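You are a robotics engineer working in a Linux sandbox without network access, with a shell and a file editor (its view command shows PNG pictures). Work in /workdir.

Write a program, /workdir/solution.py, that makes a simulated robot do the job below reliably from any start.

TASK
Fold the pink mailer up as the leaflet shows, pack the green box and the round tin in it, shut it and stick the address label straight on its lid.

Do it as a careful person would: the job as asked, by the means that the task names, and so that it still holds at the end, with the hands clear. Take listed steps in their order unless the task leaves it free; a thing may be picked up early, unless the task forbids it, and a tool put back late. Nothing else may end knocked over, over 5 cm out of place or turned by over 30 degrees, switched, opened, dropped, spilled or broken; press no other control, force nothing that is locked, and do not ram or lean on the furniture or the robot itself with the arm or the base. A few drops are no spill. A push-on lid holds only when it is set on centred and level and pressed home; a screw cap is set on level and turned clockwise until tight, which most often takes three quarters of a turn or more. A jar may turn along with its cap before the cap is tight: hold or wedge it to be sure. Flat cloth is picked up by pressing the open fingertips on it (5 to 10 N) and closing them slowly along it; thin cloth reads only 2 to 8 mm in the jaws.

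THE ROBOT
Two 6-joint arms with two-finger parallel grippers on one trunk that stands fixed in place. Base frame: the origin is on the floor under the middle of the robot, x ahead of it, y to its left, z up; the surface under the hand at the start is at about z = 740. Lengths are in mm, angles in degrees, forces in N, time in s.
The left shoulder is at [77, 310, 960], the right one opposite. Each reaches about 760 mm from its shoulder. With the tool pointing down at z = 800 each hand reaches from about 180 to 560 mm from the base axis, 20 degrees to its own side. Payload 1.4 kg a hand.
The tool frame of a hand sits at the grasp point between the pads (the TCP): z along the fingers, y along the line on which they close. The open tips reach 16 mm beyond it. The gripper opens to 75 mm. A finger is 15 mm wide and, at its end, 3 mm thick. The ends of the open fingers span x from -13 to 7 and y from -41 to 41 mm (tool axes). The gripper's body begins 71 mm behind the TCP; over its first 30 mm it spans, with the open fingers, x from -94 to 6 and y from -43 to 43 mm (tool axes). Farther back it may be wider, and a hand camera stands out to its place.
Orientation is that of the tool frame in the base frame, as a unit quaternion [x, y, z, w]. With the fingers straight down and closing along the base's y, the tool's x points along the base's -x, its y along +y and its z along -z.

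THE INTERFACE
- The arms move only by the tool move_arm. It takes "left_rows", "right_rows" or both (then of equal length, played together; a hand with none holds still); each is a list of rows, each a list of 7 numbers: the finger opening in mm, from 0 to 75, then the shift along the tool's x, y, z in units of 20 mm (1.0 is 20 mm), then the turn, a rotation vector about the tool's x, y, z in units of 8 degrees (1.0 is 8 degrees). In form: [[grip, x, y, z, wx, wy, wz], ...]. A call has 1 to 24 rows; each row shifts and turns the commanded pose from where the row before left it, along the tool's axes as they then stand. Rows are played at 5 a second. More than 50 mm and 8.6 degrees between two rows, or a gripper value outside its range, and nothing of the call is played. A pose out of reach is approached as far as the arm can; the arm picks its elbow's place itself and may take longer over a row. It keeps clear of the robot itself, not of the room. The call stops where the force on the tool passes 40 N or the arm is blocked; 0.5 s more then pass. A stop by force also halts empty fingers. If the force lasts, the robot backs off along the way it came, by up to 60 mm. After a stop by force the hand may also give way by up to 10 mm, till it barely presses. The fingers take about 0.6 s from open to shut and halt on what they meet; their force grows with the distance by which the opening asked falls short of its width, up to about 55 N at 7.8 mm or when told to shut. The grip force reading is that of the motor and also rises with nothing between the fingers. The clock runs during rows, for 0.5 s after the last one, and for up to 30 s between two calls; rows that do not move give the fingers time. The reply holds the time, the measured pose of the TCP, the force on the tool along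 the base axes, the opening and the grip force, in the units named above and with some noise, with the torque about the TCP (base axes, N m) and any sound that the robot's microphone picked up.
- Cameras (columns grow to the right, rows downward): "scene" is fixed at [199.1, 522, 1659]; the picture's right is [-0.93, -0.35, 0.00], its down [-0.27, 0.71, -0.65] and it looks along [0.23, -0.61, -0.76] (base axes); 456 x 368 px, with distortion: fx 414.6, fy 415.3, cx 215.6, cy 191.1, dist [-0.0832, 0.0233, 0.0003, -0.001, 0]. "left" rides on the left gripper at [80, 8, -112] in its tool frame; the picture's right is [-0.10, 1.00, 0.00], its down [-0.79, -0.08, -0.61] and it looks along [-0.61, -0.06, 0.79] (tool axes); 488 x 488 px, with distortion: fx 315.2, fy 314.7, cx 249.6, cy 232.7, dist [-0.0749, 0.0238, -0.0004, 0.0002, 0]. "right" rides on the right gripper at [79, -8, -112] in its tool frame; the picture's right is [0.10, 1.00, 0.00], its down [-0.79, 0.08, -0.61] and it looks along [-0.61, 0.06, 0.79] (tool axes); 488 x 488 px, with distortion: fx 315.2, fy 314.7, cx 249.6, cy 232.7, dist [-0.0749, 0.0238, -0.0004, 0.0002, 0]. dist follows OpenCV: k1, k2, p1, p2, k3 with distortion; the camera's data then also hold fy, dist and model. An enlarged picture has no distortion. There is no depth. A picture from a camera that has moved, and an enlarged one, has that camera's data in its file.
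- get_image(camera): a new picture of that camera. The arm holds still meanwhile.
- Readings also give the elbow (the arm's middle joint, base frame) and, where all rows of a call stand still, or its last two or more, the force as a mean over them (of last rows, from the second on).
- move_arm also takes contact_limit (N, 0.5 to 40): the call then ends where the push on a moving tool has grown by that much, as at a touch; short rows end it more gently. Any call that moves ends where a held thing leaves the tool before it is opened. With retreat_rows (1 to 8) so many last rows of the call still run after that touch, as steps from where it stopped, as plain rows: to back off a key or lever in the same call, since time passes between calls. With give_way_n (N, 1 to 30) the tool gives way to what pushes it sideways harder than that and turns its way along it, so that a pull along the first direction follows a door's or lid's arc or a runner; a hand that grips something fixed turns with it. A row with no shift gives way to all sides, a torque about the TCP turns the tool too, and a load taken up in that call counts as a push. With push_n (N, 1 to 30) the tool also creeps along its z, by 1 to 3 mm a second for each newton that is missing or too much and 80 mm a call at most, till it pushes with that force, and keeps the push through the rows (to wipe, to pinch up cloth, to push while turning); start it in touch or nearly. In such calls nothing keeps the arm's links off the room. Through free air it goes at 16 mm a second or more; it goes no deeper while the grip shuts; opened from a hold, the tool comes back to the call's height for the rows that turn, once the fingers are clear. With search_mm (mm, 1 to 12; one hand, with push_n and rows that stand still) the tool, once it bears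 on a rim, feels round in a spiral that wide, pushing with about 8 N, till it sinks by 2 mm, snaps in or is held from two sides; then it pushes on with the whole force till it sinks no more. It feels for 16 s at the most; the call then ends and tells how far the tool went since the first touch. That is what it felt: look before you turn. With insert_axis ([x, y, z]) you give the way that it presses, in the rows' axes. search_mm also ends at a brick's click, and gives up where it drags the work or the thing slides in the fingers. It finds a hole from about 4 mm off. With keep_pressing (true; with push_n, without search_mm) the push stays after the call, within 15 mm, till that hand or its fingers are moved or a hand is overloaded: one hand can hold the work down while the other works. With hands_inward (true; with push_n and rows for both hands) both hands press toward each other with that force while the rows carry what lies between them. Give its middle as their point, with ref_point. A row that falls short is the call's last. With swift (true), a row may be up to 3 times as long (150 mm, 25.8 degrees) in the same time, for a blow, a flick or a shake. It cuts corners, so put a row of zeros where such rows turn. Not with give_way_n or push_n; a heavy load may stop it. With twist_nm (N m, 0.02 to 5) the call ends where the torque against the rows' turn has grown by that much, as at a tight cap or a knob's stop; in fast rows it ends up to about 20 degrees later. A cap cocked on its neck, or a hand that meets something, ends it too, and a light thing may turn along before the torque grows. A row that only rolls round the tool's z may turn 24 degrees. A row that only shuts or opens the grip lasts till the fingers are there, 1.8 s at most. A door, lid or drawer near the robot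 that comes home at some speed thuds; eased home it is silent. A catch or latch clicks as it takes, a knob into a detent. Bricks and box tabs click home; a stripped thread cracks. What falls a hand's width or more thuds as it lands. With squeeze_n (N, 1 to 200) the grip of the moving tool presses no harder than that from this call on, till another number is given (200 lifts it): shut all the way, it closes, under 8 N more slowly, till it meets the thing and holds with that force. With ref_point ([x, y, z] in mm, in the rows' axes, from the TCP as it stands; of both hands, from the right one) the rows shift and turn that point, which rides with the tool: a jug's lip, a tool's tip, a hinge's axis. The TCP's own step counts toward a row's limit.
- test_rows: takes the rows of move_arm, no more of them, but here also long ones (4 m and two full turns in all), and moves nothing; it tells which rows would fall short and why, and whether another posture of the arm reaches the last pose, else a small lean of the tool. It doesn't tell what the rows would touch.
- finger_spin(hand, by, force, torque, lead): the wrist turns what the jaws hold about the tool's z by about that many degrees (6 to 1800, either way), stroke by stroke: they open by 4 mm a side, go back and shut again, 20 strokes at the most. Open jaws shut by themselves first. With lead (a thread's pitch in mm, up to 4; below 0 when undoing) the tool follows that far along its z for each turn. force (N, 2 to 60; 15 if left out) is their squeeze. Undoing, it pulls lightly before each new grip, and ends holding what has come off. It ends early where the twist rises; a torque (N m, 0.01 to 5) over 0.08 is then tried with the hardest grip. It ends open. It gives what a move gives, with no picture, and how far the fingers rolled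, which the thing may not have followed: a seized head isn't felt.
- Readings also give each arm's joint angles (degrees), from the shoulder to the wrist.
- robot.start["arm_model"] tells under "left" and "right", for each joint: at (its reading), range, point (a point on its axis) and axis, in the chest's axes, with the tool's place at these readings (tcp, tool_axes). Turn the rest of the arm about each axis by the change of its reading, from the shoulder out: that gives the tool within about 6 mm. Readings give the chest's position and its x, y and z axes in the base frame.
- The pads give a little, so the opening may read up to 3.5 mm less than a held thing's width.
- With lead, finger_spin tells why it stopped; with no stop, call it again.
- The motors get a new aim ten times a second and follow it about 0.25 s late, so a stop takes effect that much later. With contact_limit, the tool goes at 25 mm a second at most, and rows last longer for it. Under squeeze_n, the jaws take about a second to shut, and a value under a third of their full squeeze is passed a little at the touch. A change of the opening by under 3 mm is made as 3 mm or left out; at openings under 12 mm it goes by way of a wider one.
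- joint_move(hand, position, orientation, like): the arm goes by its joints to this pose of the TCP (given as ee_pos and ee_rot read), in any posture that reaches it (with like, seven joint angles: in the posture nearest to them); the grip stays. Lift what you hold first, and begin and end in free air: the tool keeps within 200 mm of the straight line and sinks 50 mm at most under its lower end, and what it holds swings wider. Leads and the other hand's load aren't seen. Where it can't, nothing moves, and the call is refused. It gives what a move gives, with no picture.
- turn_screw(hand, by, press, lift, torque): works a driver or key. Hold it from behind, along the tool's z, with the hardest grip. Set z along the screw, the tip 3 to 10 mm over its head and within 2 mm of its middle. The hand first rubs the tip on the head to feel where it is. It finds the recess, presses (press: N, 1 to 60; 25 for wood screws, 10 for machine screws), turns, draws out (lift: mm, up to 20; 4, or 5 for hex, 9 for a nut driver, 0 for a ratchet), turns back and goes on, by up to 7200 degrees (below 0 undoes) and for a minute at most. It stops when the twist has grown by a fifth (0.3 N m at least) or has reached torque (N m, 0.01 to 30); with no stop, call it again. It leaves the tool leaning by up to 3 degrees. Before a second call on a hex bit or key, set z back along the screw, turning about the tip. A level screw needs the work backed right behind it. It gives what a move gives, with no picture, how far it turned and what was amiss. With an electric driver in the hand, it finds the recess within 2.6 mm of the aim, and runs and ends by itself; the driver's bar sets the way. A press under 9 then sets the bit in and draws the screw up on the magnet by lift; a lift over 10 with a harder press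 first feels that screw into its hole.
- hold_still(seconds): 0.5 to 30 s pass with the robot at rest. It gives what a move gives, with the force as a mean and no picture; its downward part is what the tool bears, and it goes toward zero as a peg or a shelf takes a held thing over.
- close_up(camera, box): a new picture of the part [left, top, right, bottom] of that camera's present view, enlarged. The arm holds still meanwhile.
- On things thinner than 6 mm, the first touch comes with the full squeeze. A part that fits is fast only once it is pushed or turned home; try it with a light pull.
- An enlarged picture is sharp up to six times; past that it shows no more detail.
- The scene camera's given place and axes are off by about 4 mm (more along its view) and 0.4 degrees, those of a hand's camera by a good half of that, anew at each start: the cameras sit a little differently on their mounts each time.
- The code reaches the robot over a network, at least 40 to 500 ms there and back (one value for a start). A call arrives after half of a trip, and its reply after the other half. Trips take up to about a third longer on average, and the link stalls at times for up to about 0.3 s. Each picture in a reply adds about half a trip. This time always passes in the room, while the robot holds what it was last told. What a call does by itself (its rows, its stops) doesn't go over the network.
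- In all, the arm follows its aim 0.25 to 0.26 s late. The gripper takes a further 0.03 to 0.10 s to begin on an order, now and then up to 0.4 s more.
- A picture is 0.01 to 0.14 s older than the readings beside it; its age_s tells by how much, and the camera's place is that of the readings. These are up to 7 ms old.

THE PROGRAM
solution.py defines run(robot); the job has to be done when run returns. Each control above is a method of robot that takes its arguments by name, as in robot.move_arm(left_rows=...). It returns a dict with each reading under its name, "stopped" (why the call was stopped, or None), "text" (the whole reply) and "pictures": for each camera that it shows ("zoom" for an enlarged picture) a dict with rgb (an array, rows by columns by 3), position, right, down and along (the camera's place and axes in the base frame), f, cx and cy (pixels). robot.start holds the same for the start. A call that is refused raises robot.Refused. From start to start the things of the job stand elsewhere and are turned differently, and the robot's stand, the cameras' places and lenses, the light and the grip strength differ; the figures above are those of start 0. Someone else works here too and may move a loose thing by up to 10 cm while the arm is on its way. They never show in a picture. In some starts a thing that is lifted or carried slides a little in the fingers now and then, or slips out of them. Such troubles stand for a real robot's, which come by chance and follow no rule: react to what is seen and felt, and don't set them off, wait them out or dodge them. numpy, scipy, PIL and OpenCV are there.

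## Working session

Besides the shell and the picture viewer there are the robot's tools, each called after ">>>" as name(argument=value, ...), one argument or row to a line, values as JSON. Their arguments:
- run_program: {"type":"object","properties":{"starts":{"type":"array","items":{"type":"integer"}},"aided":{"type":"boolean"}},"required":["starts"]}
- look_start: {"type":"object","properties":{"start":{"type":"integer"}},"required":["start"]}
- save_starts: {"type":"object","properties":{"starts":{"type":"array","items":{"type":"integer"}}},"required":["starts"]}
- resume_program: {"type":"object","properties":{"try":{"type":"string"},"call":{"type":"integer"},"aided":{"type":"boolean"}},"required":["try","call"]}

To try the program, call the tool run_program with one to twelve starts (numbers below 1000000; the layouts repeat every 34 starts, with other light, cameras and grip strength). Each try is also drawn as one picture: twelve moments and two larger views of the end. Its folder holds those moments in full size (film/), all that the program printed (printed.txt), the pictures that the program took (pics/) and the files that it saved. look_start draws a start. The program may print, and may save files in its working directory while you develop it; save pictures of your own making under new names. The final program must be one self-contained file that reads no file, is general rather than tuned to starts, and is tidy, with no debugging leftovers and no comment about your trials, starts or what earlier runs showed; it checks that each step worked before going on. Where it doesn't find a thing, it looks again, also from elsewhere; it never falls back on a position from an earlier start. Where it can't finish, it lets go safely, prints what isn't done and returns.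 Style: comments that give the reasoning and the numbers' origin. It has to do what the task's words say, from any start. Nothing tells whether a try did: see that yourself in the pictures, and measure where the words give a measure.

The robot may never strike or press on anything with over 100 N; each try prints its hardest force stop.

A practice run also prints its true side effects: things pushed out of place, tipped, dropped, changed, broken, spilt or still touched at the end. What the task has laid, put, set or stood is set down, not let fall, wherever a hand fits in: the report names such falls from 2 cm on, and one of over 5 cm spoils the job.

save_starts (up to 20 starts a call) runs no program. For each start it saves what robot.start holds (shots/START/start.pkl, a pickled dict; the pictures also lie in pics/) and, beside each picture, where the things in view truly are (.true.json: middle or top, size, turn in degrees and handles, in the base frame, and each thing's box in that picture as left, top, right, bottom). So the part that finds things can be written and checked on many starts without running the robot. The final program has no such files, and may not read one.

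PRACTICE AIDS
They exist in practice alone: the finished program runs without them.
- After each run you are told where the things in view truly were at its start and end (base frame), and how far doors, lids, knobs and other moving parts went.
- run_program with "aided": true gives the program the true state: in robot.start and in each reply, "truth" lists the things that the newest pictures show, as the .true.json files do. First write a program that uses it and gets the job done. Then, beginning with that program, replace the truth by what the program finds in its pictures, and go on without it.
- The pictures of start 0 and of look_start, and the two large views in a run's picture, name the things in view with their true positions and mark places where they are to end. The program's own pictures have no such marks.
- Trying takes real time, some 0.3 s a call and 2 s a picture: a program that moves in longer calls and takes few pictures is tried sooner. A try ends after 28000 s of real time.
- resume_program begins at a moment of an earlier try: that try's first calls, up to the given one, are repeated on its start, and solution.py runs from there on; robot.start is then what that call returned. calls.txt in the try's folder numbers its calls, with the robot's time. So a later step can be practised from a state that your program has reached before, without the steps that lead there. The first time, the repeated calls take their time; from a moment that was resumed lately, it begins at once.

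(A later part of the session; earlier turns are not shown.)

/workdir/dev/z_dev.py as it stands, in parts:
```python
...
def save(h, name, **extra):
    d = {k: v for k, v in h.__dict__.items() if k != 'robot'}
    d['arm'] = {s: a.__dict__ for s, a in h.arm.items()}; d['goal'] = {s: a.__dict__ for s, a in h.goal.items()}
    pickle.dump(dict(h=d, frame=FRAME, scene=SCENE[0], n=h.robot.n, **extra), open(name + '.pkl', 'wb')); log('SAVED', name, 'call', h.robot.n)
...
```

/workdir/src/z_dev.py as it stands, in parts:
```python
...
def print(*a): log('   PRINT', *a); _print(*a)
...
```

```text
truly, at the start (base frame, mm): pink mailer middle [291.0, -22.0, 741.0], turned -96.0 degrees; green box middle [252.0, 284.0, 749.0], turned 143.0 degrees; pink mailer inside top [295.0, -22.0, 743.0], turned -96.0 degrees; round tin middle [589.0, 294.0, 748.0], turned -122.0 degrees; address label middle [416.0, -275.0, 815.0], turned -101.0 degrees; pink mailer left wall top middle [307.0, 127.0, 741.0], turned to 0.0 degrees (shut 90.0, open 0.0); pink mailer left inner wall middle [311.0, 159.0, 741.0], turned to 0.0 degrees (shut 90.0, open 0.0); pink mailer left outer wall middle [304.0, 95.0, 741.0], turned to -0.0 degrees (shut 90.0, open 0.0); pink mailer left front ear middle [222.0, 95.0, 741.0], turned to -0.0 degrees (shut 90.0, open 0.0); pink mailer left back ear middle [384.0, 77.0, 741.0], turned to 0.0 degrees (shut 90.0, open 0.0); pink mailer left lid wing middle [466.0, 57.0, 741.0], turned to 0.0 degrees (shut 90.0, open 0.0); pink mailer front wall middle [209.0, -13.0, 741.0], turned to 0.0 degrees (shut 90.0, open 0.0); pink mailer back wall middle [374.0, -31.0, 741.0], turned to -0.0 degrees (shut 90.0, open 0.0); pink mailer right outer wall middle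 [278.0, -139.0, 741.0], turned to -0.0 degrees (shut 90.0, open 0.0); pink mailer right front ear middle [198.0, -121.0, 741.0], turned to -0.0 degrees (shut 90.0, open 0.0); pink mailer right wall top middle [275.0, -171.0, 741.0], turned to 0.0 degrees (shut 90.0, open 0.0)
truly, at the end (base frame, mm): address label middle [394.0, -27.0, 799.0], turned -92.0 degrees; pink mailer left wall top middle [394.0, 59.0, 800.0], turned to 82.4 degrees (shut 90.0, open 0.0); pink mailer left lid wing middle [395.0, 51.0, 776.0], turned to 89.6 degrees (shut 90.0, open 0.0); pink mailer left outer wall middle [394.0, 62.0, 771.0], turned to 89.6 degrees (shut 90.0, open 0.0); pink mailer left inner wall middle [394.0, 55.0, 772.0], turned to 96.9 degrees (shut 90.0, open 0.0); pink mailer lid middle [392.0, -26.0, 797.0], turned to 91.5 degrees (shut 90.0, open 0.0); yellow bead middle [354.0, -660.0, 749.0], turned 90.0 degrees; pink mailer front wall middle [337.0, -25.0, 770.0], turned to 89.4 degrees (shut 90.0, open 0.0); pink mailer tuck flap middle [340.0, -25.0, 769.0], turned to 88.1 degrees (shut 90.0, open 0.0); pink mailer back wall middle [445.0, -28.0, 771.0], turned to 91.1 degrees (shut 90.0, open 0.0); teal bead middle [400.0, -660.0, 751.0], turned 90.0 degrees; label feeder middle [458.0, -283.0, 777.0], turned -101.0 degrees; purple bead middle [446.0, -660.0, 751.0], turned 90.0 degrees; pink mailer right wall top middle [389.0, -111.0, 800.0], turned to 84.9 degrees (shut 90.0, open 0.0); pink mailer right inner wall middle [389.0, -108.0, 772.0], turned to 94.3 degrees (shut 90.0, open 0.0); pink mailer right outer wall middle [389.0, -115.0, 771.0], turned to 89.5 degrees (shut 90.0, open 0.0)
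truly, parts that move: pink mailer left wall top turns from 90 (shut) to 0 (open) degrees: 0 at the start, -0.1 to 98.9 on the way, 82.4 at the end; pink mailer left inner wall turns from 90 (shut) to 0 (open) degrees: 0 at the start, -2.2 to 109.2 on the way, 96.9 at the end; pink mailer left outer wall turns from 90 (shut) to 0 (open) degrees: -0 at the start, -0.4 to 90.5 on the way, 89.6 at the end; pink mailer left front ear turns from 90 (shut) to 0 (open) degrees: -0 at the start, -27.7 to 155.8 on the way, 89.5 at the end; pink mailer left back ear turns from 90 (shut) to 0 (open) degrees: 0 at the start, -1.6 to 159.8 on the way, 89.5 at the end; pink mailer left lid wing turns from 90 (shut) to 0 (open) degrees: 0 at the start, -32.3 to 154.1 on the way, 89.6 at the end; pink mailer front wall turns from 90 (shut) to 0 (open) degrees: 0 at the start, 0 to 146.3 on the way, 89.4 at the end; pink mailer back wall turns from 90 (shut) to 0 (open) degrees: -0 at the start, -0 to 91.3 on the way, 91.1 at the end
175 s, raising the back wall: done, back at 76 degrees, lid at 2 degrees
246 s, raising the front wall: done, front at 86 degrees
311 s, folding the left ears in: done, left back ear at 94 degrees, left front ear at 91 degrees
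380 s, folding the right ears in: done, right back ear at 96 degrees, right front ear at 91 degrees
419 s, bending the right flap: done, right outer at 43 degrees, right top at 25 degrees, right inner at 0 degrees
470 s, rolling the right wall: done, right outer at 90 degrees, right top at 82 degrees, right inner at 97 degrees
528 s, bending the left flap: done, left outer at 45 degrees, left top at 21 degrees, left inner at 0 degrees
563 s, rolling the left wall: done, left outer at 90 degrees, left top at 82 degrees, left inner at 97 degrees
594 s, packing the green box: done
623 s, packing the tin: done
679 s, folding the right wing in: done, right wing at 89 degrees
720 s, folding the left wing in: done, left wing at 90 degrees
739 s, bending the tuck flap: done, lid at 3 degrees, tuck at 39 degrees
774 s, shutting the lid: done, lid at 108 degrees, tuck at 81 degrees
laying the label on: out of reach, approached as far as the arm can: row 1 (row 1: the arm would meet the other arm; short by 30.0 mm and 2.0 degrees)
814 s, laying the label on: not yet
laying the label on: the label is nowhere to be seen
862 s, laying the label on: done
899 s, pressing the label down: done
The mailer is packed and shut. Its label lies 0 degrees off straight.

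start 465: the program ran to its end; ended at 843 s after 423 calls; force stops 0; side effects: none; picture: runs/122_start465/film.png
truly, at the start (base frame, mm): pink mailer middle [313.0, -69.0, 741.0], turned -108.0 degrees; green box middle [476.0, 231.0, 749.0], turned -79.0 degrees; pink mailer inside top [316.0, -70.0, 743.0], turned -108.0 degrees; round tin middle [592.0, 221.0, 748.0], turned 109.0 degrees; address label middle [464.0, -284.0, 815.0], turned -112.0 degrees; pink mailer right back ear middle [356.0, -198.0, 741.0], turned to 0.0 degrees (shut 90.0, open 0.0); pink mailer right outer wall middle [275.0, -180.0, 741.0], turned to -0.0 degrees (shut 90.0, open 0.0); pink mailer back wall middle [391.0, -95.0, 741.0], turned to -0.0 degrees (shut 90.0, open 0.0); pink mailer right lid wing middle [438.0, -214.0, 741.0], turned to 0.0 degrees (shut 90.0, open 0.0); green lead middle [285.0, 428.0, 743.0]; pink mailer right wall top middle [265.0, -211.0, 741.0], turned to 0.0 degrees (shut 90.0, open 0.0); green plug middle [265.0, 561.0, 747.0], turned -12.0 degrees; pink mailer right inner wall middle [255.0, -241.0, 741.0], turned to 0.0 degrees (shut 90.0, open 0.0); pink mailer lid middle [469.0, -121.0, 741.0], turned to -0.0 degrees (shut 90.0, open 0.0); green plug middle [305.0, 561.0, 747.0], turned -9.0 degrees; blue lead middle [365.0, 428.0, 743.0]
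truly, at the end (base frame, mm): address label middle [383.0, 22.0, 799.0], turned -103.0 degrees; pink mailer left wall top middle [403.0, 100.0, 800.0], turned to 82.6 degrees (shut 90.0, open 0.0); pink mailer right wall top middle [362.0, -65.0, 800.0], turned to 81.0 degrees (shut 90.0, open 0.0); pink mailer right outer wall middle [362.0, -69.0, 771.0], turned to 89.6 degrees (shut 90.0, open 0.0); pink mailer left lid wing middle [402.0, 92.0, 776.0], turned to 89.0 degrees (shut 90.0, open 0.0); pink mailer left outer wall middle [404.0, 103.0, 771.0], turned to 89.6 degrees (shut 90.0, open 0.0); pink mailer left inner wall middle [402.0, 96.0, 772.0], turned to 96.6 degrees (shut 90.0, open 0.0); pink mailer right inner wall middle [363.0, -62.0, 772.0], turned to 98.2 degrees (shut 90.0, open 0.0); pink mailer lid middle [383.0, 17.0, 797.0], turned to 91.5 degrees (shut 90.0, open 0.0); label feeder middle [504.0, -300.0, 777.0], turned -112.0 degrees; pink mailer front wall middle [330.0, 30.0, 770.0], turned to 89.4 degrees (shut 90.0, open 0.0); pink mailer tuck flap middle [333.0, 30.0, 769.0], turned to 88.1 degrees (shut 90.0, open 0.0); pink mailer back wall middle [435.0, 4.0, 771.0], turned to 91.1 degrees (shut 90.0, open 0.0); earth block middle [480.0, 358.0, 760.0], turned -90.0 degrees; blue lead middle [365.0, 428.0, 743.0]; stylus stand middle [480.0, 460.0, 797.0], turned -90.0 degrees
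truly, parts that move: pink mailer right back ear turns from 90 (shut) to 0 (open) degrees: 0 at the start, -5.5 to 143.8 on the way, 89.5 at the end; pink mailer right outer wall turns from 90 (shut) to 0 (open) degrees: -0 at the start, -4 to 91.6 on the way, 89.6 at the end; pink mailer back wall turns from 90 (shut) to 0 (open) degrees: -0 at the start, -0 to 91.3 on the way, 91.1 at the end; pink mailer right lid wing turns from 90 (shut) to 0 (open) degrees: 0 at the start, 0 to 153.3 on the way, 89.1 at the end; pink mailer right wall top turns from 90 (shut) to 0 (open) degrees: 0 at the start, -0.4 to 96.6 on the way, 81 at the end; pink mailer right inner wall turns from 90 (shut) to 0 (open) degrees: 0 at the start, -2.2 to 110.3 on the way, 98.2 at the end; pink mailer lid turns from 90 (shut) to 0 (open) degrees: -0 at the start, -9.1 to 91.5 on the way, 91.5 at the end; pink mailer right front ear turns from 90 (shut) to 0 (open) degrees: -0 at the start, -20.9 to 151.4 on the way, 89.5 at the end
170 s, raising the back wall: done, back at 73 degrees, lid at 2 degrees
240 s, raising the front wall: done, front at 85 degrees
300 s, folding the left ears in: done, left back ear at 84 degrees, left front ear at 91 degrees
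367 s, folding the right ears in: done, right back ear at 83 degrees, right front ear at 90 degrees
404 s, bending the right flap: done, right outer at 44 degrees, right top at 22 degrees, right inner at 0 degrees
451 s, rolling the right wall: done, right outer at 90 degrees, right top at 82 degrees, right inner at 97 degrees
507 s, bending the left flap: done, left outer at 45 degrees, left top at 20 degrees, left inner at 0 degrees
537 s, rolling the left wall: done, left outer at 90 degrees, left top at 82 degrees, left inner at 97 degrees
591 s, packing the green box: done
619 s, packing the tin: done
672 s, folding the right wing in: done, right wing at 90 degrees
713 s, folding the left wing in: done, left wing at 90 degrees
730 s, bending the tuck flap: done, lid at 3 degrees, tuck at 41 degrees
766 s, shutting the lid: done, lid at 101 degrees, tuck at 80 degrees
806 s, laying the label on: done
842 s, pressing the label down: done
The mailer is packed and shut. Its label lies 0 degrees off straight.

start 471: the program ran to its end; ended at 887 s after 422 calls; force stops 1, the hardest at 40 N; side effects: none; picture: runs/122_start471/film.png
truly, at the start (base frame, mm): pink mailer middle [343.0, 20.0, 741.0], turned -86.0 degrees; green box middle [639.0, 177.0, 749.0], turned 2.0 degrees; pink mailer inside top [347.0, 21.0, 743.0], turned -86.0 degrees; round tin middle [502.0, 313.0, 748.0], turned 138.0 degrees; address label middle [569.0, -251.0, 815.0], turned -86.0 degrees; green plug middle [315.0, 611.0, 747.0], turned -12.0 degrees; green plug middle [355.0, 611.0, 747.0], turned -9.0 degrees; green lead middle [335.0, 478.0, 743.0]; blue plug middle [395.0, 601.0, 747.0], turned -174.0 degrees; pink mailer right outer wall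 middle [353.0, -97.0, 741.0], turned to -0.0 degrees (shut 90.0, open 0.0); pink mailer right wall top middle [355.0, -129.0, 741.0], turned to 0.0 degrees (shut 90.0, open 0.0); pink mailer right front ear middle [270.0, -94.0, 741.0], turned to -0.0 degrees (shut 90.0, open 0.0); pink mailer right inner wall middle [357.0, -161.0, 741.0], turned to 0.0 degrees (shut 90.0, open 0.0); blue lead middle [415.0, 478.0, 743.0]; blue plug middle [435.0, 601.0, 747.0], turned -150.0 degrees; pink mailer right back ear middle [433.0, -82.0, 741.0], turned to 0.0 degrees (shut 90.0, open 0.0)
truly, at the end (base frame, mm): address label middle [394.0, -28.0, 799.0], turned -94.0 degrees; pink mailer left wall top middle [402.0, 58.0, 800.0], turned to 81.3 degrees (shut 90.0, open 0.0); pink mailer right wall top middle [392.0, -113.0, 800.0], turned to 84.0 degrees (shut 90.0, open 0.0); pink mailer left lid wing middle [402.0, 49.0, 776.0], turned to 90.0 degrees (shut 90.0, open 0.0); pink mailer left outer wall middle [402.0, 61.0, 771.0], turned to 89.6 degrees (shut 90.0, open 0.0); pink mailer left inner wall middle [402.0, 54.0, 772.0], turned to 97.9 degrees (shut 90.0, open 0.0); pink mailer right outer wall middle [391.0, -116.0, 771.0], turned to 89.5 degrees (shut 90.0, open 0.0); pink mailer right inner wall middle [392.0, -109.0, 772.0], turned to 95.3 degrees (shut 90.0, open 0.0); pink mailer right lid wing middle [393.0, -104.0, 776.0], turned to 91.0 degrees (shut 90.0, open 0.0); pink mailer lid middle [397.0, -28.0, 797.0], turned to 91.4 degrees (shut 90.0, open 0.0); pink mailer front wall middle [342.0, -24.0, 770.0], turned to 89.3 degrees (shut 90.0, open 0.0); pink mailer tuck flap middle [345.0, -24.0, 769.0], turned to 88.1 degrees (shut 90.0,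 open 0.0); pink mailer back wall middle [450.0, -31.0, 771.0], turned to 91.1 degrees (shut 90.0, open 0.0); label feeder middle [612.0, -248.0, 777.0], turned -86.0 degrees; earth block middle [530.0, 408.0, 760.0], turned -90.0 degrees; blue lead middle [415.0, 478.0, 743.0]
truly, parts that move: pink mailer right outer wall turns from 90 (shut) to 0 (open) degrees: -0 at the start, -2 to 90.6 on the way, 89.5 at the end; pink mailer right wall top turns from 90 (shut) to 0 (open) degrees: 0 at the start, -0.3 to 98.3 on the way, 84 at the end; pink mailer right front ear turns from 90 (shut) to 0 (open) degrees: -0 at the start, -26.7 to 155.7 on the way, 89.5 at the end; pink mailer right inner wall turns from 90 (shut) to 0 (open) degrees: 0 at the start, -2 to 109.6 on the way, 95.3 at the end; pink mailer right back ear turns from 90 (shut) to 0 (open) degrees: 0 at the start, -9 to 159.2 on the way, 89.5 at the end; pink mailer left inner wall turns from 90 (shut) to 0 (open) degrees: 0 at the start, -1.9 to 109.7 on the way, 97.9 at the end; pink mailer left wall top turns from 90 (shut) to 0 (open) degrees: 0 at the start, 0 to 98.8 on the way, 81.3 at the end; pink mailer left outer wall turns from 90 (shut) to 0 (open) degrees: -0 at the start, -0.4 to 90.5 on the way, 89.6 at the end
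180 s, raising the back wall: done, back at 75 degrees, lid at 1 degrees
254 s, raising the front wall: done, front at 86 degrees
318 s, folding the left ears in: done, left back ear at 96 degrees, left front ear at 89 degrees
387 s, folding the right ears in: done, right back ear at 95 degrees, right front ear at 92 degrees
420 s, bending the right flap: done, right outer at 43 degrees, right top at 24 degrees, right inner at 0 degrees
474 s, rolling the right wall: done, right outer at 90 degrees, right top at 82 degrees, right inner at 97 degrees
530 s, bending the left flap: done, left outer at 44 degrees, left top at 26 degrees, left inner at 0 degrees
567 s, rolling the left wall: done, left outer at 90 degrees, left top at 82 degrees, left inner at 97 degrees
packing the green box: the green box has been moved
583 s, packing the green box: not yet
620 s, packing the green box: done
649 s, packing the tin: done
706 s, folding the right wing in: done, right wing at 91 degrees
749 s, folding the left wing in: done, left wing at 90 degrees
768 s, bending the tuck flap: done, lid at 3 degrees, tuck at 41 degrees
805 s, shutting the lid: done, lid at 106 degrees, tuck at 82 degrees
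848 s, laying the label on: done
886 s, pressing the label down: done
The mailer is packed and shut. Its label lies 0 degrees off straight.

start 474: the program ran to its end; ended at 926 s after 465 calls; force stops 1, the hardest at 40 N; side effects: none; picture: runs/122_start474/film.png
truly, at the start (base frame, mm): pink mailer middle [291.0, -116.0, 741.0], turned -73.0 degrees; green box middle [395.0, 136.0, 749.0], turned -163.0 degrees; pink mailer inside top [295.0, -114.0, 743.0], turned -73.0 degrees; round tin middle [499.0, 190.0, 748.0], turned -150.0 degrees; address label middle [418.0, -318.0, 815.0], turned -84.0 degrees; blue lead middle [315.0, 428.0, 743.0]; green lead middle [235.0, 428.0, 743.0]; blue plug middle [295.0, 551.0, 747.0], turned -174.0 degrees; green plug middle [255.0, 561.0, 747.0], turned -9.0 degrees; stylus stand middle [430.0, 460.0, 797.0], turned -90.0 degrees; blue plug middle [335.0, 551.0, 747.0], turned -150.0 degrees; green plug middle [215.0, 561.0, 747.0], turned -12.0 degrees; earth block middle [430.0, 358.0, 760.0], turned -90.0 degrees; pink mailer right outer wall middle [326.0, -228.0, 741.0], turned to -0.0 degrees (shut 90.0, open 0.0); pink mailer right front ear middle [245.0, -243.0, 741.0], turned to -0.0 degrees (shut 90.0, open 0.0); pink mailer front wall middle [212.0, -140.0, 741.0], turned to 0.0 degrees (shut 90.0, open 0.0)
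truly, at the end (base frame, mm): address label middle [378.0, -30.0, 799.0], turned -91.0 degrees; label feeder middle [460.0, -313.0, 777.0], turned -84.0 degrees; pink mailer left wall top middle [384.0, 55.0, 800.0], turned to 80.0 degrees (shut 90.0, open 0.0); pink mailer right wall top middle [379.0, -116.0, 800.0], turned to 79.9 degrees (shut 90.0, open 0.0); pink mailer left lid wing middle [384.0, 46.0, 776.0], turned to 90.9 degrees (shut 90.0, open 0.0); pink mailer right outer wall middle [379.0, -119.0, 771.0], turned to 89.6 degrees (shut 90.0, open 0.0); pink mailer left outer wall middle [384.0, 58.0, 771.0], turned to 89.6 degrees (shut 90.0, open 0.0); pink mailer left inner wall middle [383.0, 51.0, 772.0], turned to 99.2 degrees (shut 90.0, open 0.0); pink mailer right inner wall middle [379.0, -112.0, 772.0], turned to 99.3 degrees (shut 90.0, open 0.0); pink mailer lid middle [382.0, -30.0, 797.0], turned to 91.5 degrees (shut 90.0, open 0.0); pink mailer front wall middle [327.0, -29.0, 770.0], turned to 89.4 degrees (shut 90.0, open 0.0); pink mailer tuck flap middle [330.0, -29.0, 769.0], turned to 88.1 degrees (shut 90.0, open 0.0); pink mailer back wall middle [435.0, -32.0, 771.0], turned to 91.0 degrees (shut 90.0, open 0.0); earth block middle [430.0, 358.0, 760.0], turned -90.0 degrees; blue lead middle [315.0, 428.0, 743.0]; mailer leaflet middle [712.0, -162.0, 873.0], turned -94.0 degrees
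truly, parts that move: pink mailer right outer wall turns from 90 (shut) to 0 (open) degrees: -0 at the start, -5.7 to 91.6 on the way, 89.6 at the end; pink mailer right front ear turns from 90 (shut) to 0 (open) degrees: -0 at the start, -23.2 to 151.9 on the way, 89.5 at the end; pink mailer front wall turns from 90 (shut) to 0 (open) degrees: 0 at the start, 0 to 144.7 on the way, 89.4 at the end; pink mailer right wall top turns from 90 (shut) to 0 (open) degrees: 0 at the start, -0.7 to 93.3 on the way, 79.9 at the end; pink mailer right inner wall turns from 90 (shut) to 0 (open) degrees: 0 at the start, -2 to 111.9 on the way, 99.3 at the end; pink mailer right back ear turns from 90 (shut) to 0 (open) degrees: 0 at the start, -10.1 to 165.1 on the way, 89.5 at the end; pink mailer back wall turns from 90 (shut) to 0 (open) degrees: -0 at the start, -0 to 91.3 on the way, 91 at the end; pink mailer left inner wall turns from 90 (shut) to 0 (open) degrees: 0 at the start, -2.1 to 111.7 on the way, 99.2 at the end
203 s, raising the back wall: done, back at 78 degrees, lid at -0 degrees
273 s, raising the front wall: done, front at 85 degrees
338 s, folding the left ears in: done, left back ear at 96 degrees, left front ear at 90 degrees
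406 s, folding the right ears in: done, right back ear at 98 degrees, right front ear at 91 degrees
443 s, bending the right flap: done, right outer at 43 degrees, right top at 23 degrees, right inner at 0 degrees
506 s, rolling the right wall: done, right outer at 90 degrees, right top at 82 degrees, right inner at 97 degrees
565 s, bending the left flap: done, left outer at 42 degrees, left top at 25 degrees, left inner at 0 degrees
623 s, rolling the left wall: not yet, left outer at 88 degrees, left top at 58 degrees, left inner at 78 degrees
655 s, rolling the left wall: done, left outer at 90 degrees, left top at 82 degrees, left inner at 97 degrees
688 s, packing the green box: done
717 s, packing the tin: done
752 s, folding the right wing in: done, right wing at 90 degrees
793 s, folding the left wing in: done, left wing at 92 degrees
811 s, bending the tuck flap: done, lid at 4 degrees, tuck at 40 degrees
849 s, shutting the lid: done, lid at 109 degrees, tuck at 80 degrees
890 s, laying the label on: done
926 s, pressing the label down: done
The mailer is packed and shut. Its label lies 0 degrees off straight.
```

```bash
cd /workdir && python3 - <<'EOF'
import numpy as np
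D={442:((389,-29,-99),(392,-30),(406,58),(377,-117)),446:((389,-32,-99),(392,-32),(405,56),(378,-119)),447:((369,-43,-107),(368,-41),(393,44),(341,-125)),
450:((390,-15,-88),(392,-14),(389,75),(395,-102)),455:((398,-47,-90),(400,-51),(400,37),(398,-140)),457:((351,57,-100),(353,57),(369,144),(337,-30)),
460:((366,28,-104),(369,28),(390,114),(348,-58)),462:((367,-36,-99),(373,-34),(387,53),(359,-122)),463:((394,-27,-92),(392,-26),(394,62),(389,-115)),
465:((383,22,-103),(383,17),(404,103),(362,-69)),471:((394,-28,-94),(397,-28),(402,61),(391,-116)),474:((378,-30,-91),(382,-30),(384,58),(379,-119))}
for k,(l,c,a,b) in D.items():
    yaw=np.degrees(np.arctan2(b[1]-a[1],b[0]-a[0])); print(k,'off %.1f mm'%np.hypot(l[0]-c[0],l[1]-c[1]),'skew %.1f'%(l[2]-yaw))
EOF
ls runs/122_start447 runs/122_start447/film; ls runs/122_start447/pics | tail -12; ls runs/122_start463/pics | tail -24 | grep png
```

```text
442 off 3.2 mm skew 0.4
446 off 3.0 mm skew -0.2
447 off 2.2 mm skew 0.1
450 off 2.2 mm skew 0.1
455 off 4.5 mm skew 0.6
457 off 2.0 mm skew 0.4
460 off 3.0 mm skew -0.3
462 off 6.3 mm skew 0.1
463 off 2.2 mm skew -0.4
465 off 5.0 mm skew 0.7
471 off 3.0 mm skew -0.4
474 off 4.0 mm skew 0.6
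runs/122_start447:
calls.txt
film
film.png
pics
printed.txt
solution.py

runs/122_start447/film:
00_0s.png
01_36s.png
02_67s.png
03_102s.png
04_148s.png
05_189s.png
06_263s.png
07_334s.png
08_464s.png
09_638s.png
10_710s.png
11_794s.png
485_right.json
485_right.png
487_right.json
487_right.png
489_right.json
489_right.png
491_right.json
491_right.png
493_left.json
493_left.png
504_left.json
504_left.png
464_left.png
477_left.png
480_right.png
482_right.png
484_right.png
486_right.png
488_right.png
490_right.png
492_right.png
494_right.png
496_left.png
507_left.png
```

View /workdir/runs/122_start463/film.png

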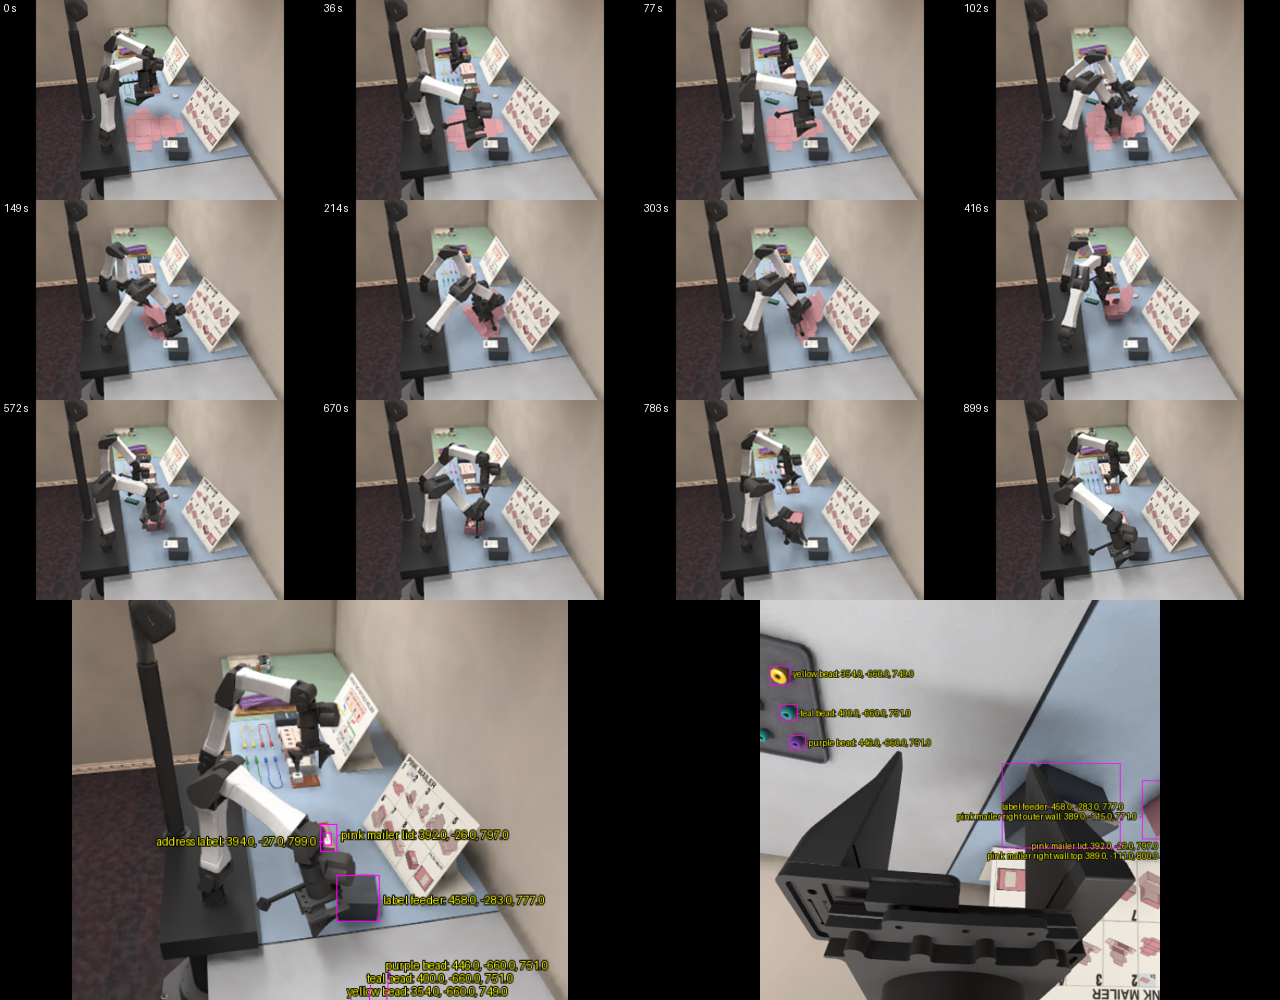

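```bash
cd /workdir && python3 - <<'EOF'
from PIL import Image, ImageDraw
import glob
def lefts(s): return sorted(glob.glob(f'runs/122_start{s}/pics/*_left.png'))
def sheet(files,name,cols,w=400):
    im=Image.new('RGB',(cols*w,-(-len(files)//cols)*w))
    for i,f in enumerate(files):
        t=Image.open(f).convert('RGB').resize((w,w)); ImageDraw.Draw(t).text((4,4),f[14:],fill=(255,255,0)); im.paste(t,(i%cols*w,i//cols*w))
    im.save(name)
sheet(lefts(463)[-3:]+lefts(447)[-3:],'tmp/s1.png',3,440)
sheet([lefts(s)[-1] for s in (442,446,447,450,455,457,460,462,463,465,471,474)],'tmp/s2.png',4,340)
EOF
tail -n 62 runs/122_start463/calls.txt | head -36 | cut -c1-170
```

```text
392 780.9 s get_image
393 783.8 s move_arm
394 785.7 s move_arm
395 787.5 s move_arm
396 790.0 s move_arm
397 792.2 s move_arm
398 793.9 s move_arm
399 795.2 s move_arm
400 797.3 s move_arm
401 799.6 s move_arm
402 801.4 s move_arm
403 803.0 s move_arm
404 804.1 s move_arm
405 805.2 s move_arm
406 806.3 s move_arm
407 807.4 s move_arm
408 809.0 s move_arm
409 810.0 s move_arm
410 812.5 s move_arm
411 813.6 s joint_move
412 814.0 s get_image
413 817.4 s move_arm
414 818.5 s joint_move
415 820.5 s move_arm
416 822.0 s move_arm
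417 824.1 s move_arm
418 825.3 s move_arm
419 827.6 s move_arm
420 828.6 s move_arm
421 829.7 s move_arm
422 832.8 s move_arm
423 834.9 s move_arm
424 835.3 s get_image
425 837.5 s move_arm
426 839.4 s move_arm
427 839.7 s get_image
```

View /workdir/tmp/s1.png

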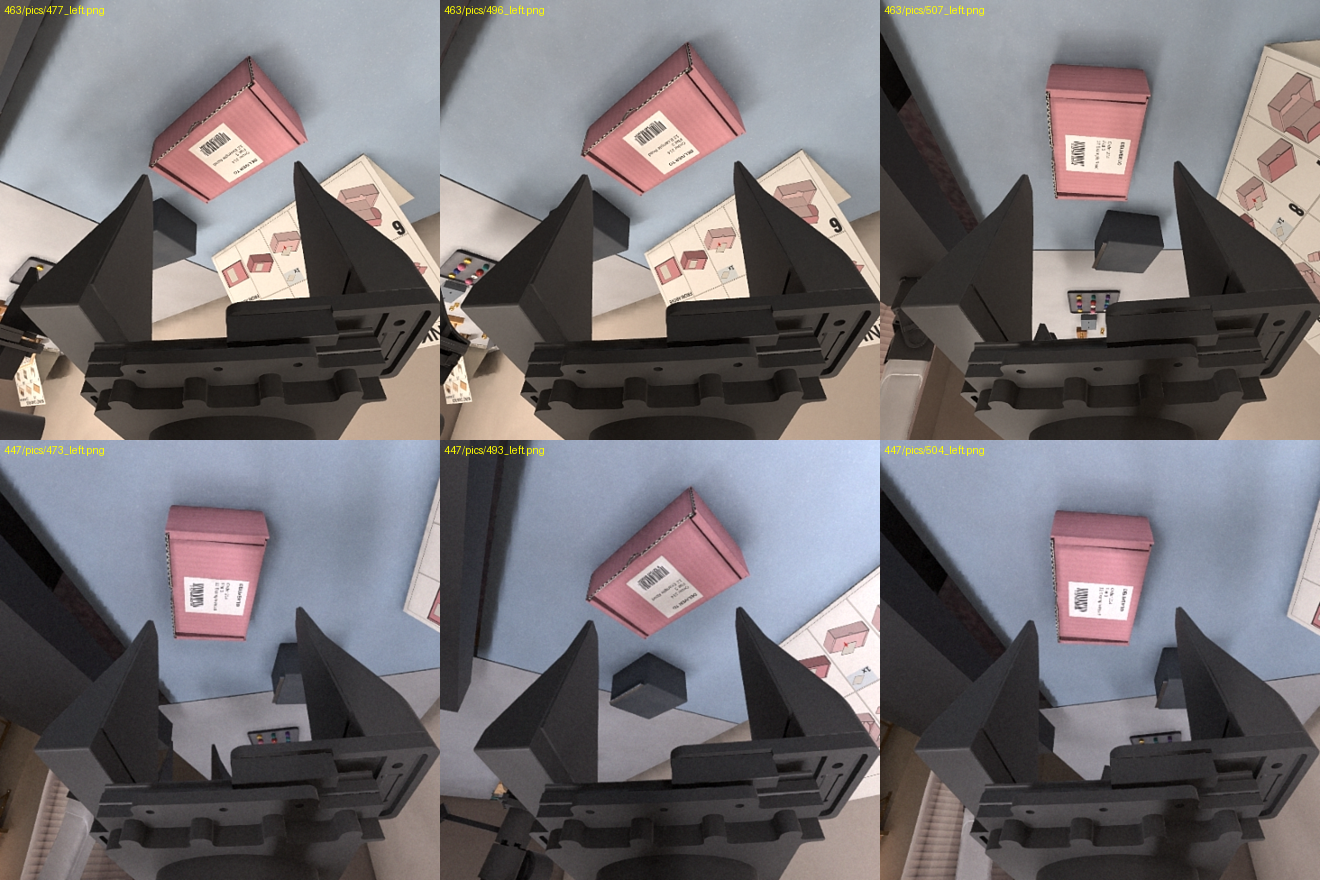

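View /workdir/tmp/s2.png

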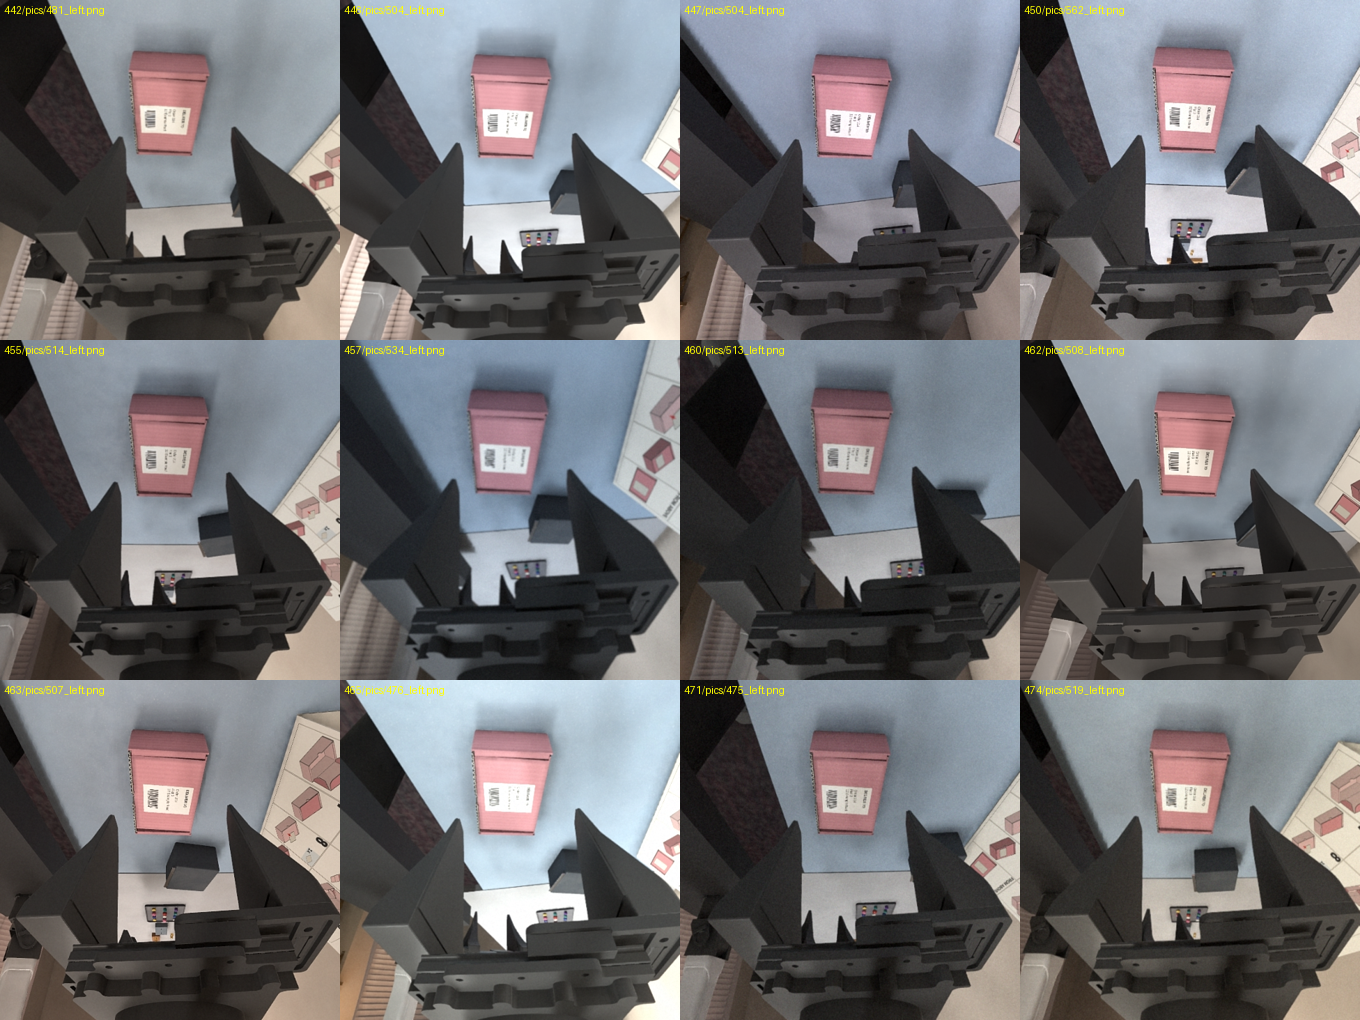

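```bash
cd /workdir && sed -n 1,68p src/d_see.py; cat runs/122_start450/pics/$(ls runs/122_start450/pics | grep json | tail -1); python3 - <<'EOF'
from PIL import Image, ImageDraw
import glob
def sheet(files,name,cols,w=400):
    im=Image.new('RGB',(cols*w,-(-len(files)//cols)*w))
    for i,f in enumerate(files):
        t=Image.open(f).convert('RGB').resize((w,w)); ImageDraw.Draw(t).text((4,4),f[14:],fill=(255,255,0)); im.paste(t,(i%cols*w,i//cols*w))
    im.save(name)
F=sorted(glob.glob('runs/122_start450/pics/*.png'))
sheet(F[-15:-3],'tmp/s1.png',4,340)
EOF
```

```text
# ---------------------------------------------------------------------------- seeing

def sample(image, pixels, outside=0.0):
    return map_coordinates(image, np.moveaxis(pixels[..., ::-1], -1, 0), order=1, cval=outside)


def pick(mask, pixels):
    """The mask's values at the nearest pixels; 0 outside the picture."""
    k = (pixels + 1.5).clip(0, np.array(mask.shape[::-1]) + 1).astype(int)
    return np.pad(mask, 1)[k[..., 1], k[..., 0]]


class View:
    """A picture, the place of its camera, and the robot's spheres that may hide things in it."""

    def __init__(self, picture, robot):
        self.rgb = np.asarray(picture["rgb"])
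        self.eye = np.array(picture["position"], float)
        self.R = Rotation.from_matrix(np.array([picture[k] for k in ("right", "down", "along")]).T).as_matrix()
        self.focal = vec(picture["f"], picture.get("fy", picture["f"]))
        self.middle = vec(picture["cx"], picture["cy"])
        self.dist = np.array(picture.get("dist", np.zeros(5)), float)
        self.robot = robot
        # Red plus blue over green tells the board from the table, the wall and white paper
        # in any light: it reads 0.19 to 0.35 of red plus green on the board and under 0.06 on those.
        # In an overexposed picture red cannot pass 255, which leaves less of the difference.
        r, g, b = cv2.split(cv2.GaussianBlur(self.rgb.astype(np.float32), (0, 0), 0.7))
        self.tint = r + b - 2 * g
        room = 0.62 * np.maximum(255 - g, 9)
        self.pink = (self.tint > np.minimum(0.115 * (r + g), room)) & (r - g > np.minimum(18, room)) & (b > 0.8 * g)
        # The gripper, the stand and the feeder are nearly black, and may hide the board's edge.
        dark = cv2.erode(((np.maximum(r, g) < 85) & ~self.pink).astype(np.uint8), np.ones((5, 5)))
        self.dark = cv2.dilate(dark, np.ones((13, 13))) > 0
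        # What a pixel says for the mailer being there: 1 if it is pink, 0 if the robot may be in the way.
        hidden = self.dark.astype(np.uint8)
        for pixel, depth, radius in zip(self.project(robot[:, :3]), (robot[:, :3] - self.eye) @ self.R[:, 2], robot[:, 3]):
            if depth > 25:
                cv2.circle(hidden, pixel.astype(int).tolist(), int(self.focal[0] * (radius + 4) / depth), 1, -1)
        self.votes = np.where(self.pink, 1, hidden.astype(np.int8) - 1).astype(np.int8)
        self.border = self.tree = None

    def project(self, points):
        d = (points - self.eye) @ self.R
        xy = (d[..., :2] / np.maximum(d[..., 2:], 1e-3)).clip(-1.5, 1.5)
        k1, k2, p1, p2, _ = self.dist
        r2 = (xy ** 2).sum(-1, keepdims=True)
        xy = xy * (1 + k1 * r2 + k2 * r2 ** 2 + 2 * (xy @ [p2, p1])[..., None]) + r2 * [p2, p1]
        return xy * self.focal + self.middle

    def onto(self, pixels, z):
        """The points at height z that these pixels show."""
        xy = cv2.undistortPoints(((pixels - self.middle) / self.focal).reshape(-1, 1, 2), np.eye(3), self.dist)
        rays = np.c_[xy[:, 0], np.ones(len(xy))] @ self.R.T
        return self.eye + rays * (z - self.eye[2]) / np.minimum(rays[:, 2:], -1e-3)

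    def within(self, pixels):
        return ((pixels > 3) & (pixels < np.array(self.rgb.shape[1::-1]) - 4)).all(-1)

    def sees(self, points, margin=5):
        """Which points are in the picture, and not behind the robot or within margin of its outline."""
        rays, centres = points - self.eye, self.robot[:, :3] - self.eye
        along = unit(rays) @ centres.T
        near = (centres ** 2).sum(1) - along ** 2 < (self.robot[:, 3] + margin * np.minimum(along / 200, 1)) ** 2
        pixels = self.project(points)
        return self.within(pixels) & ~pick(self.dark, pixels) & ~(near & (along > 25) & (along < norm(rays)[:, None] + 5)).any(1)

{"position": [368.4, 233.5, 1080.3], "right": [0.9942, 0.1049, 0.0222], "down": [0.0475, -0.6167, 0.7858], "along": [0.0961, -0.7802, -0.6181], "f": 315.2, "cx": 249.6, "cy": 232.7, "fy": 314.7, "dist": [-0.0749, 0.0238, -0.0004, 0.0002, 0], "model": "radial", "age_s": 0.099}
```

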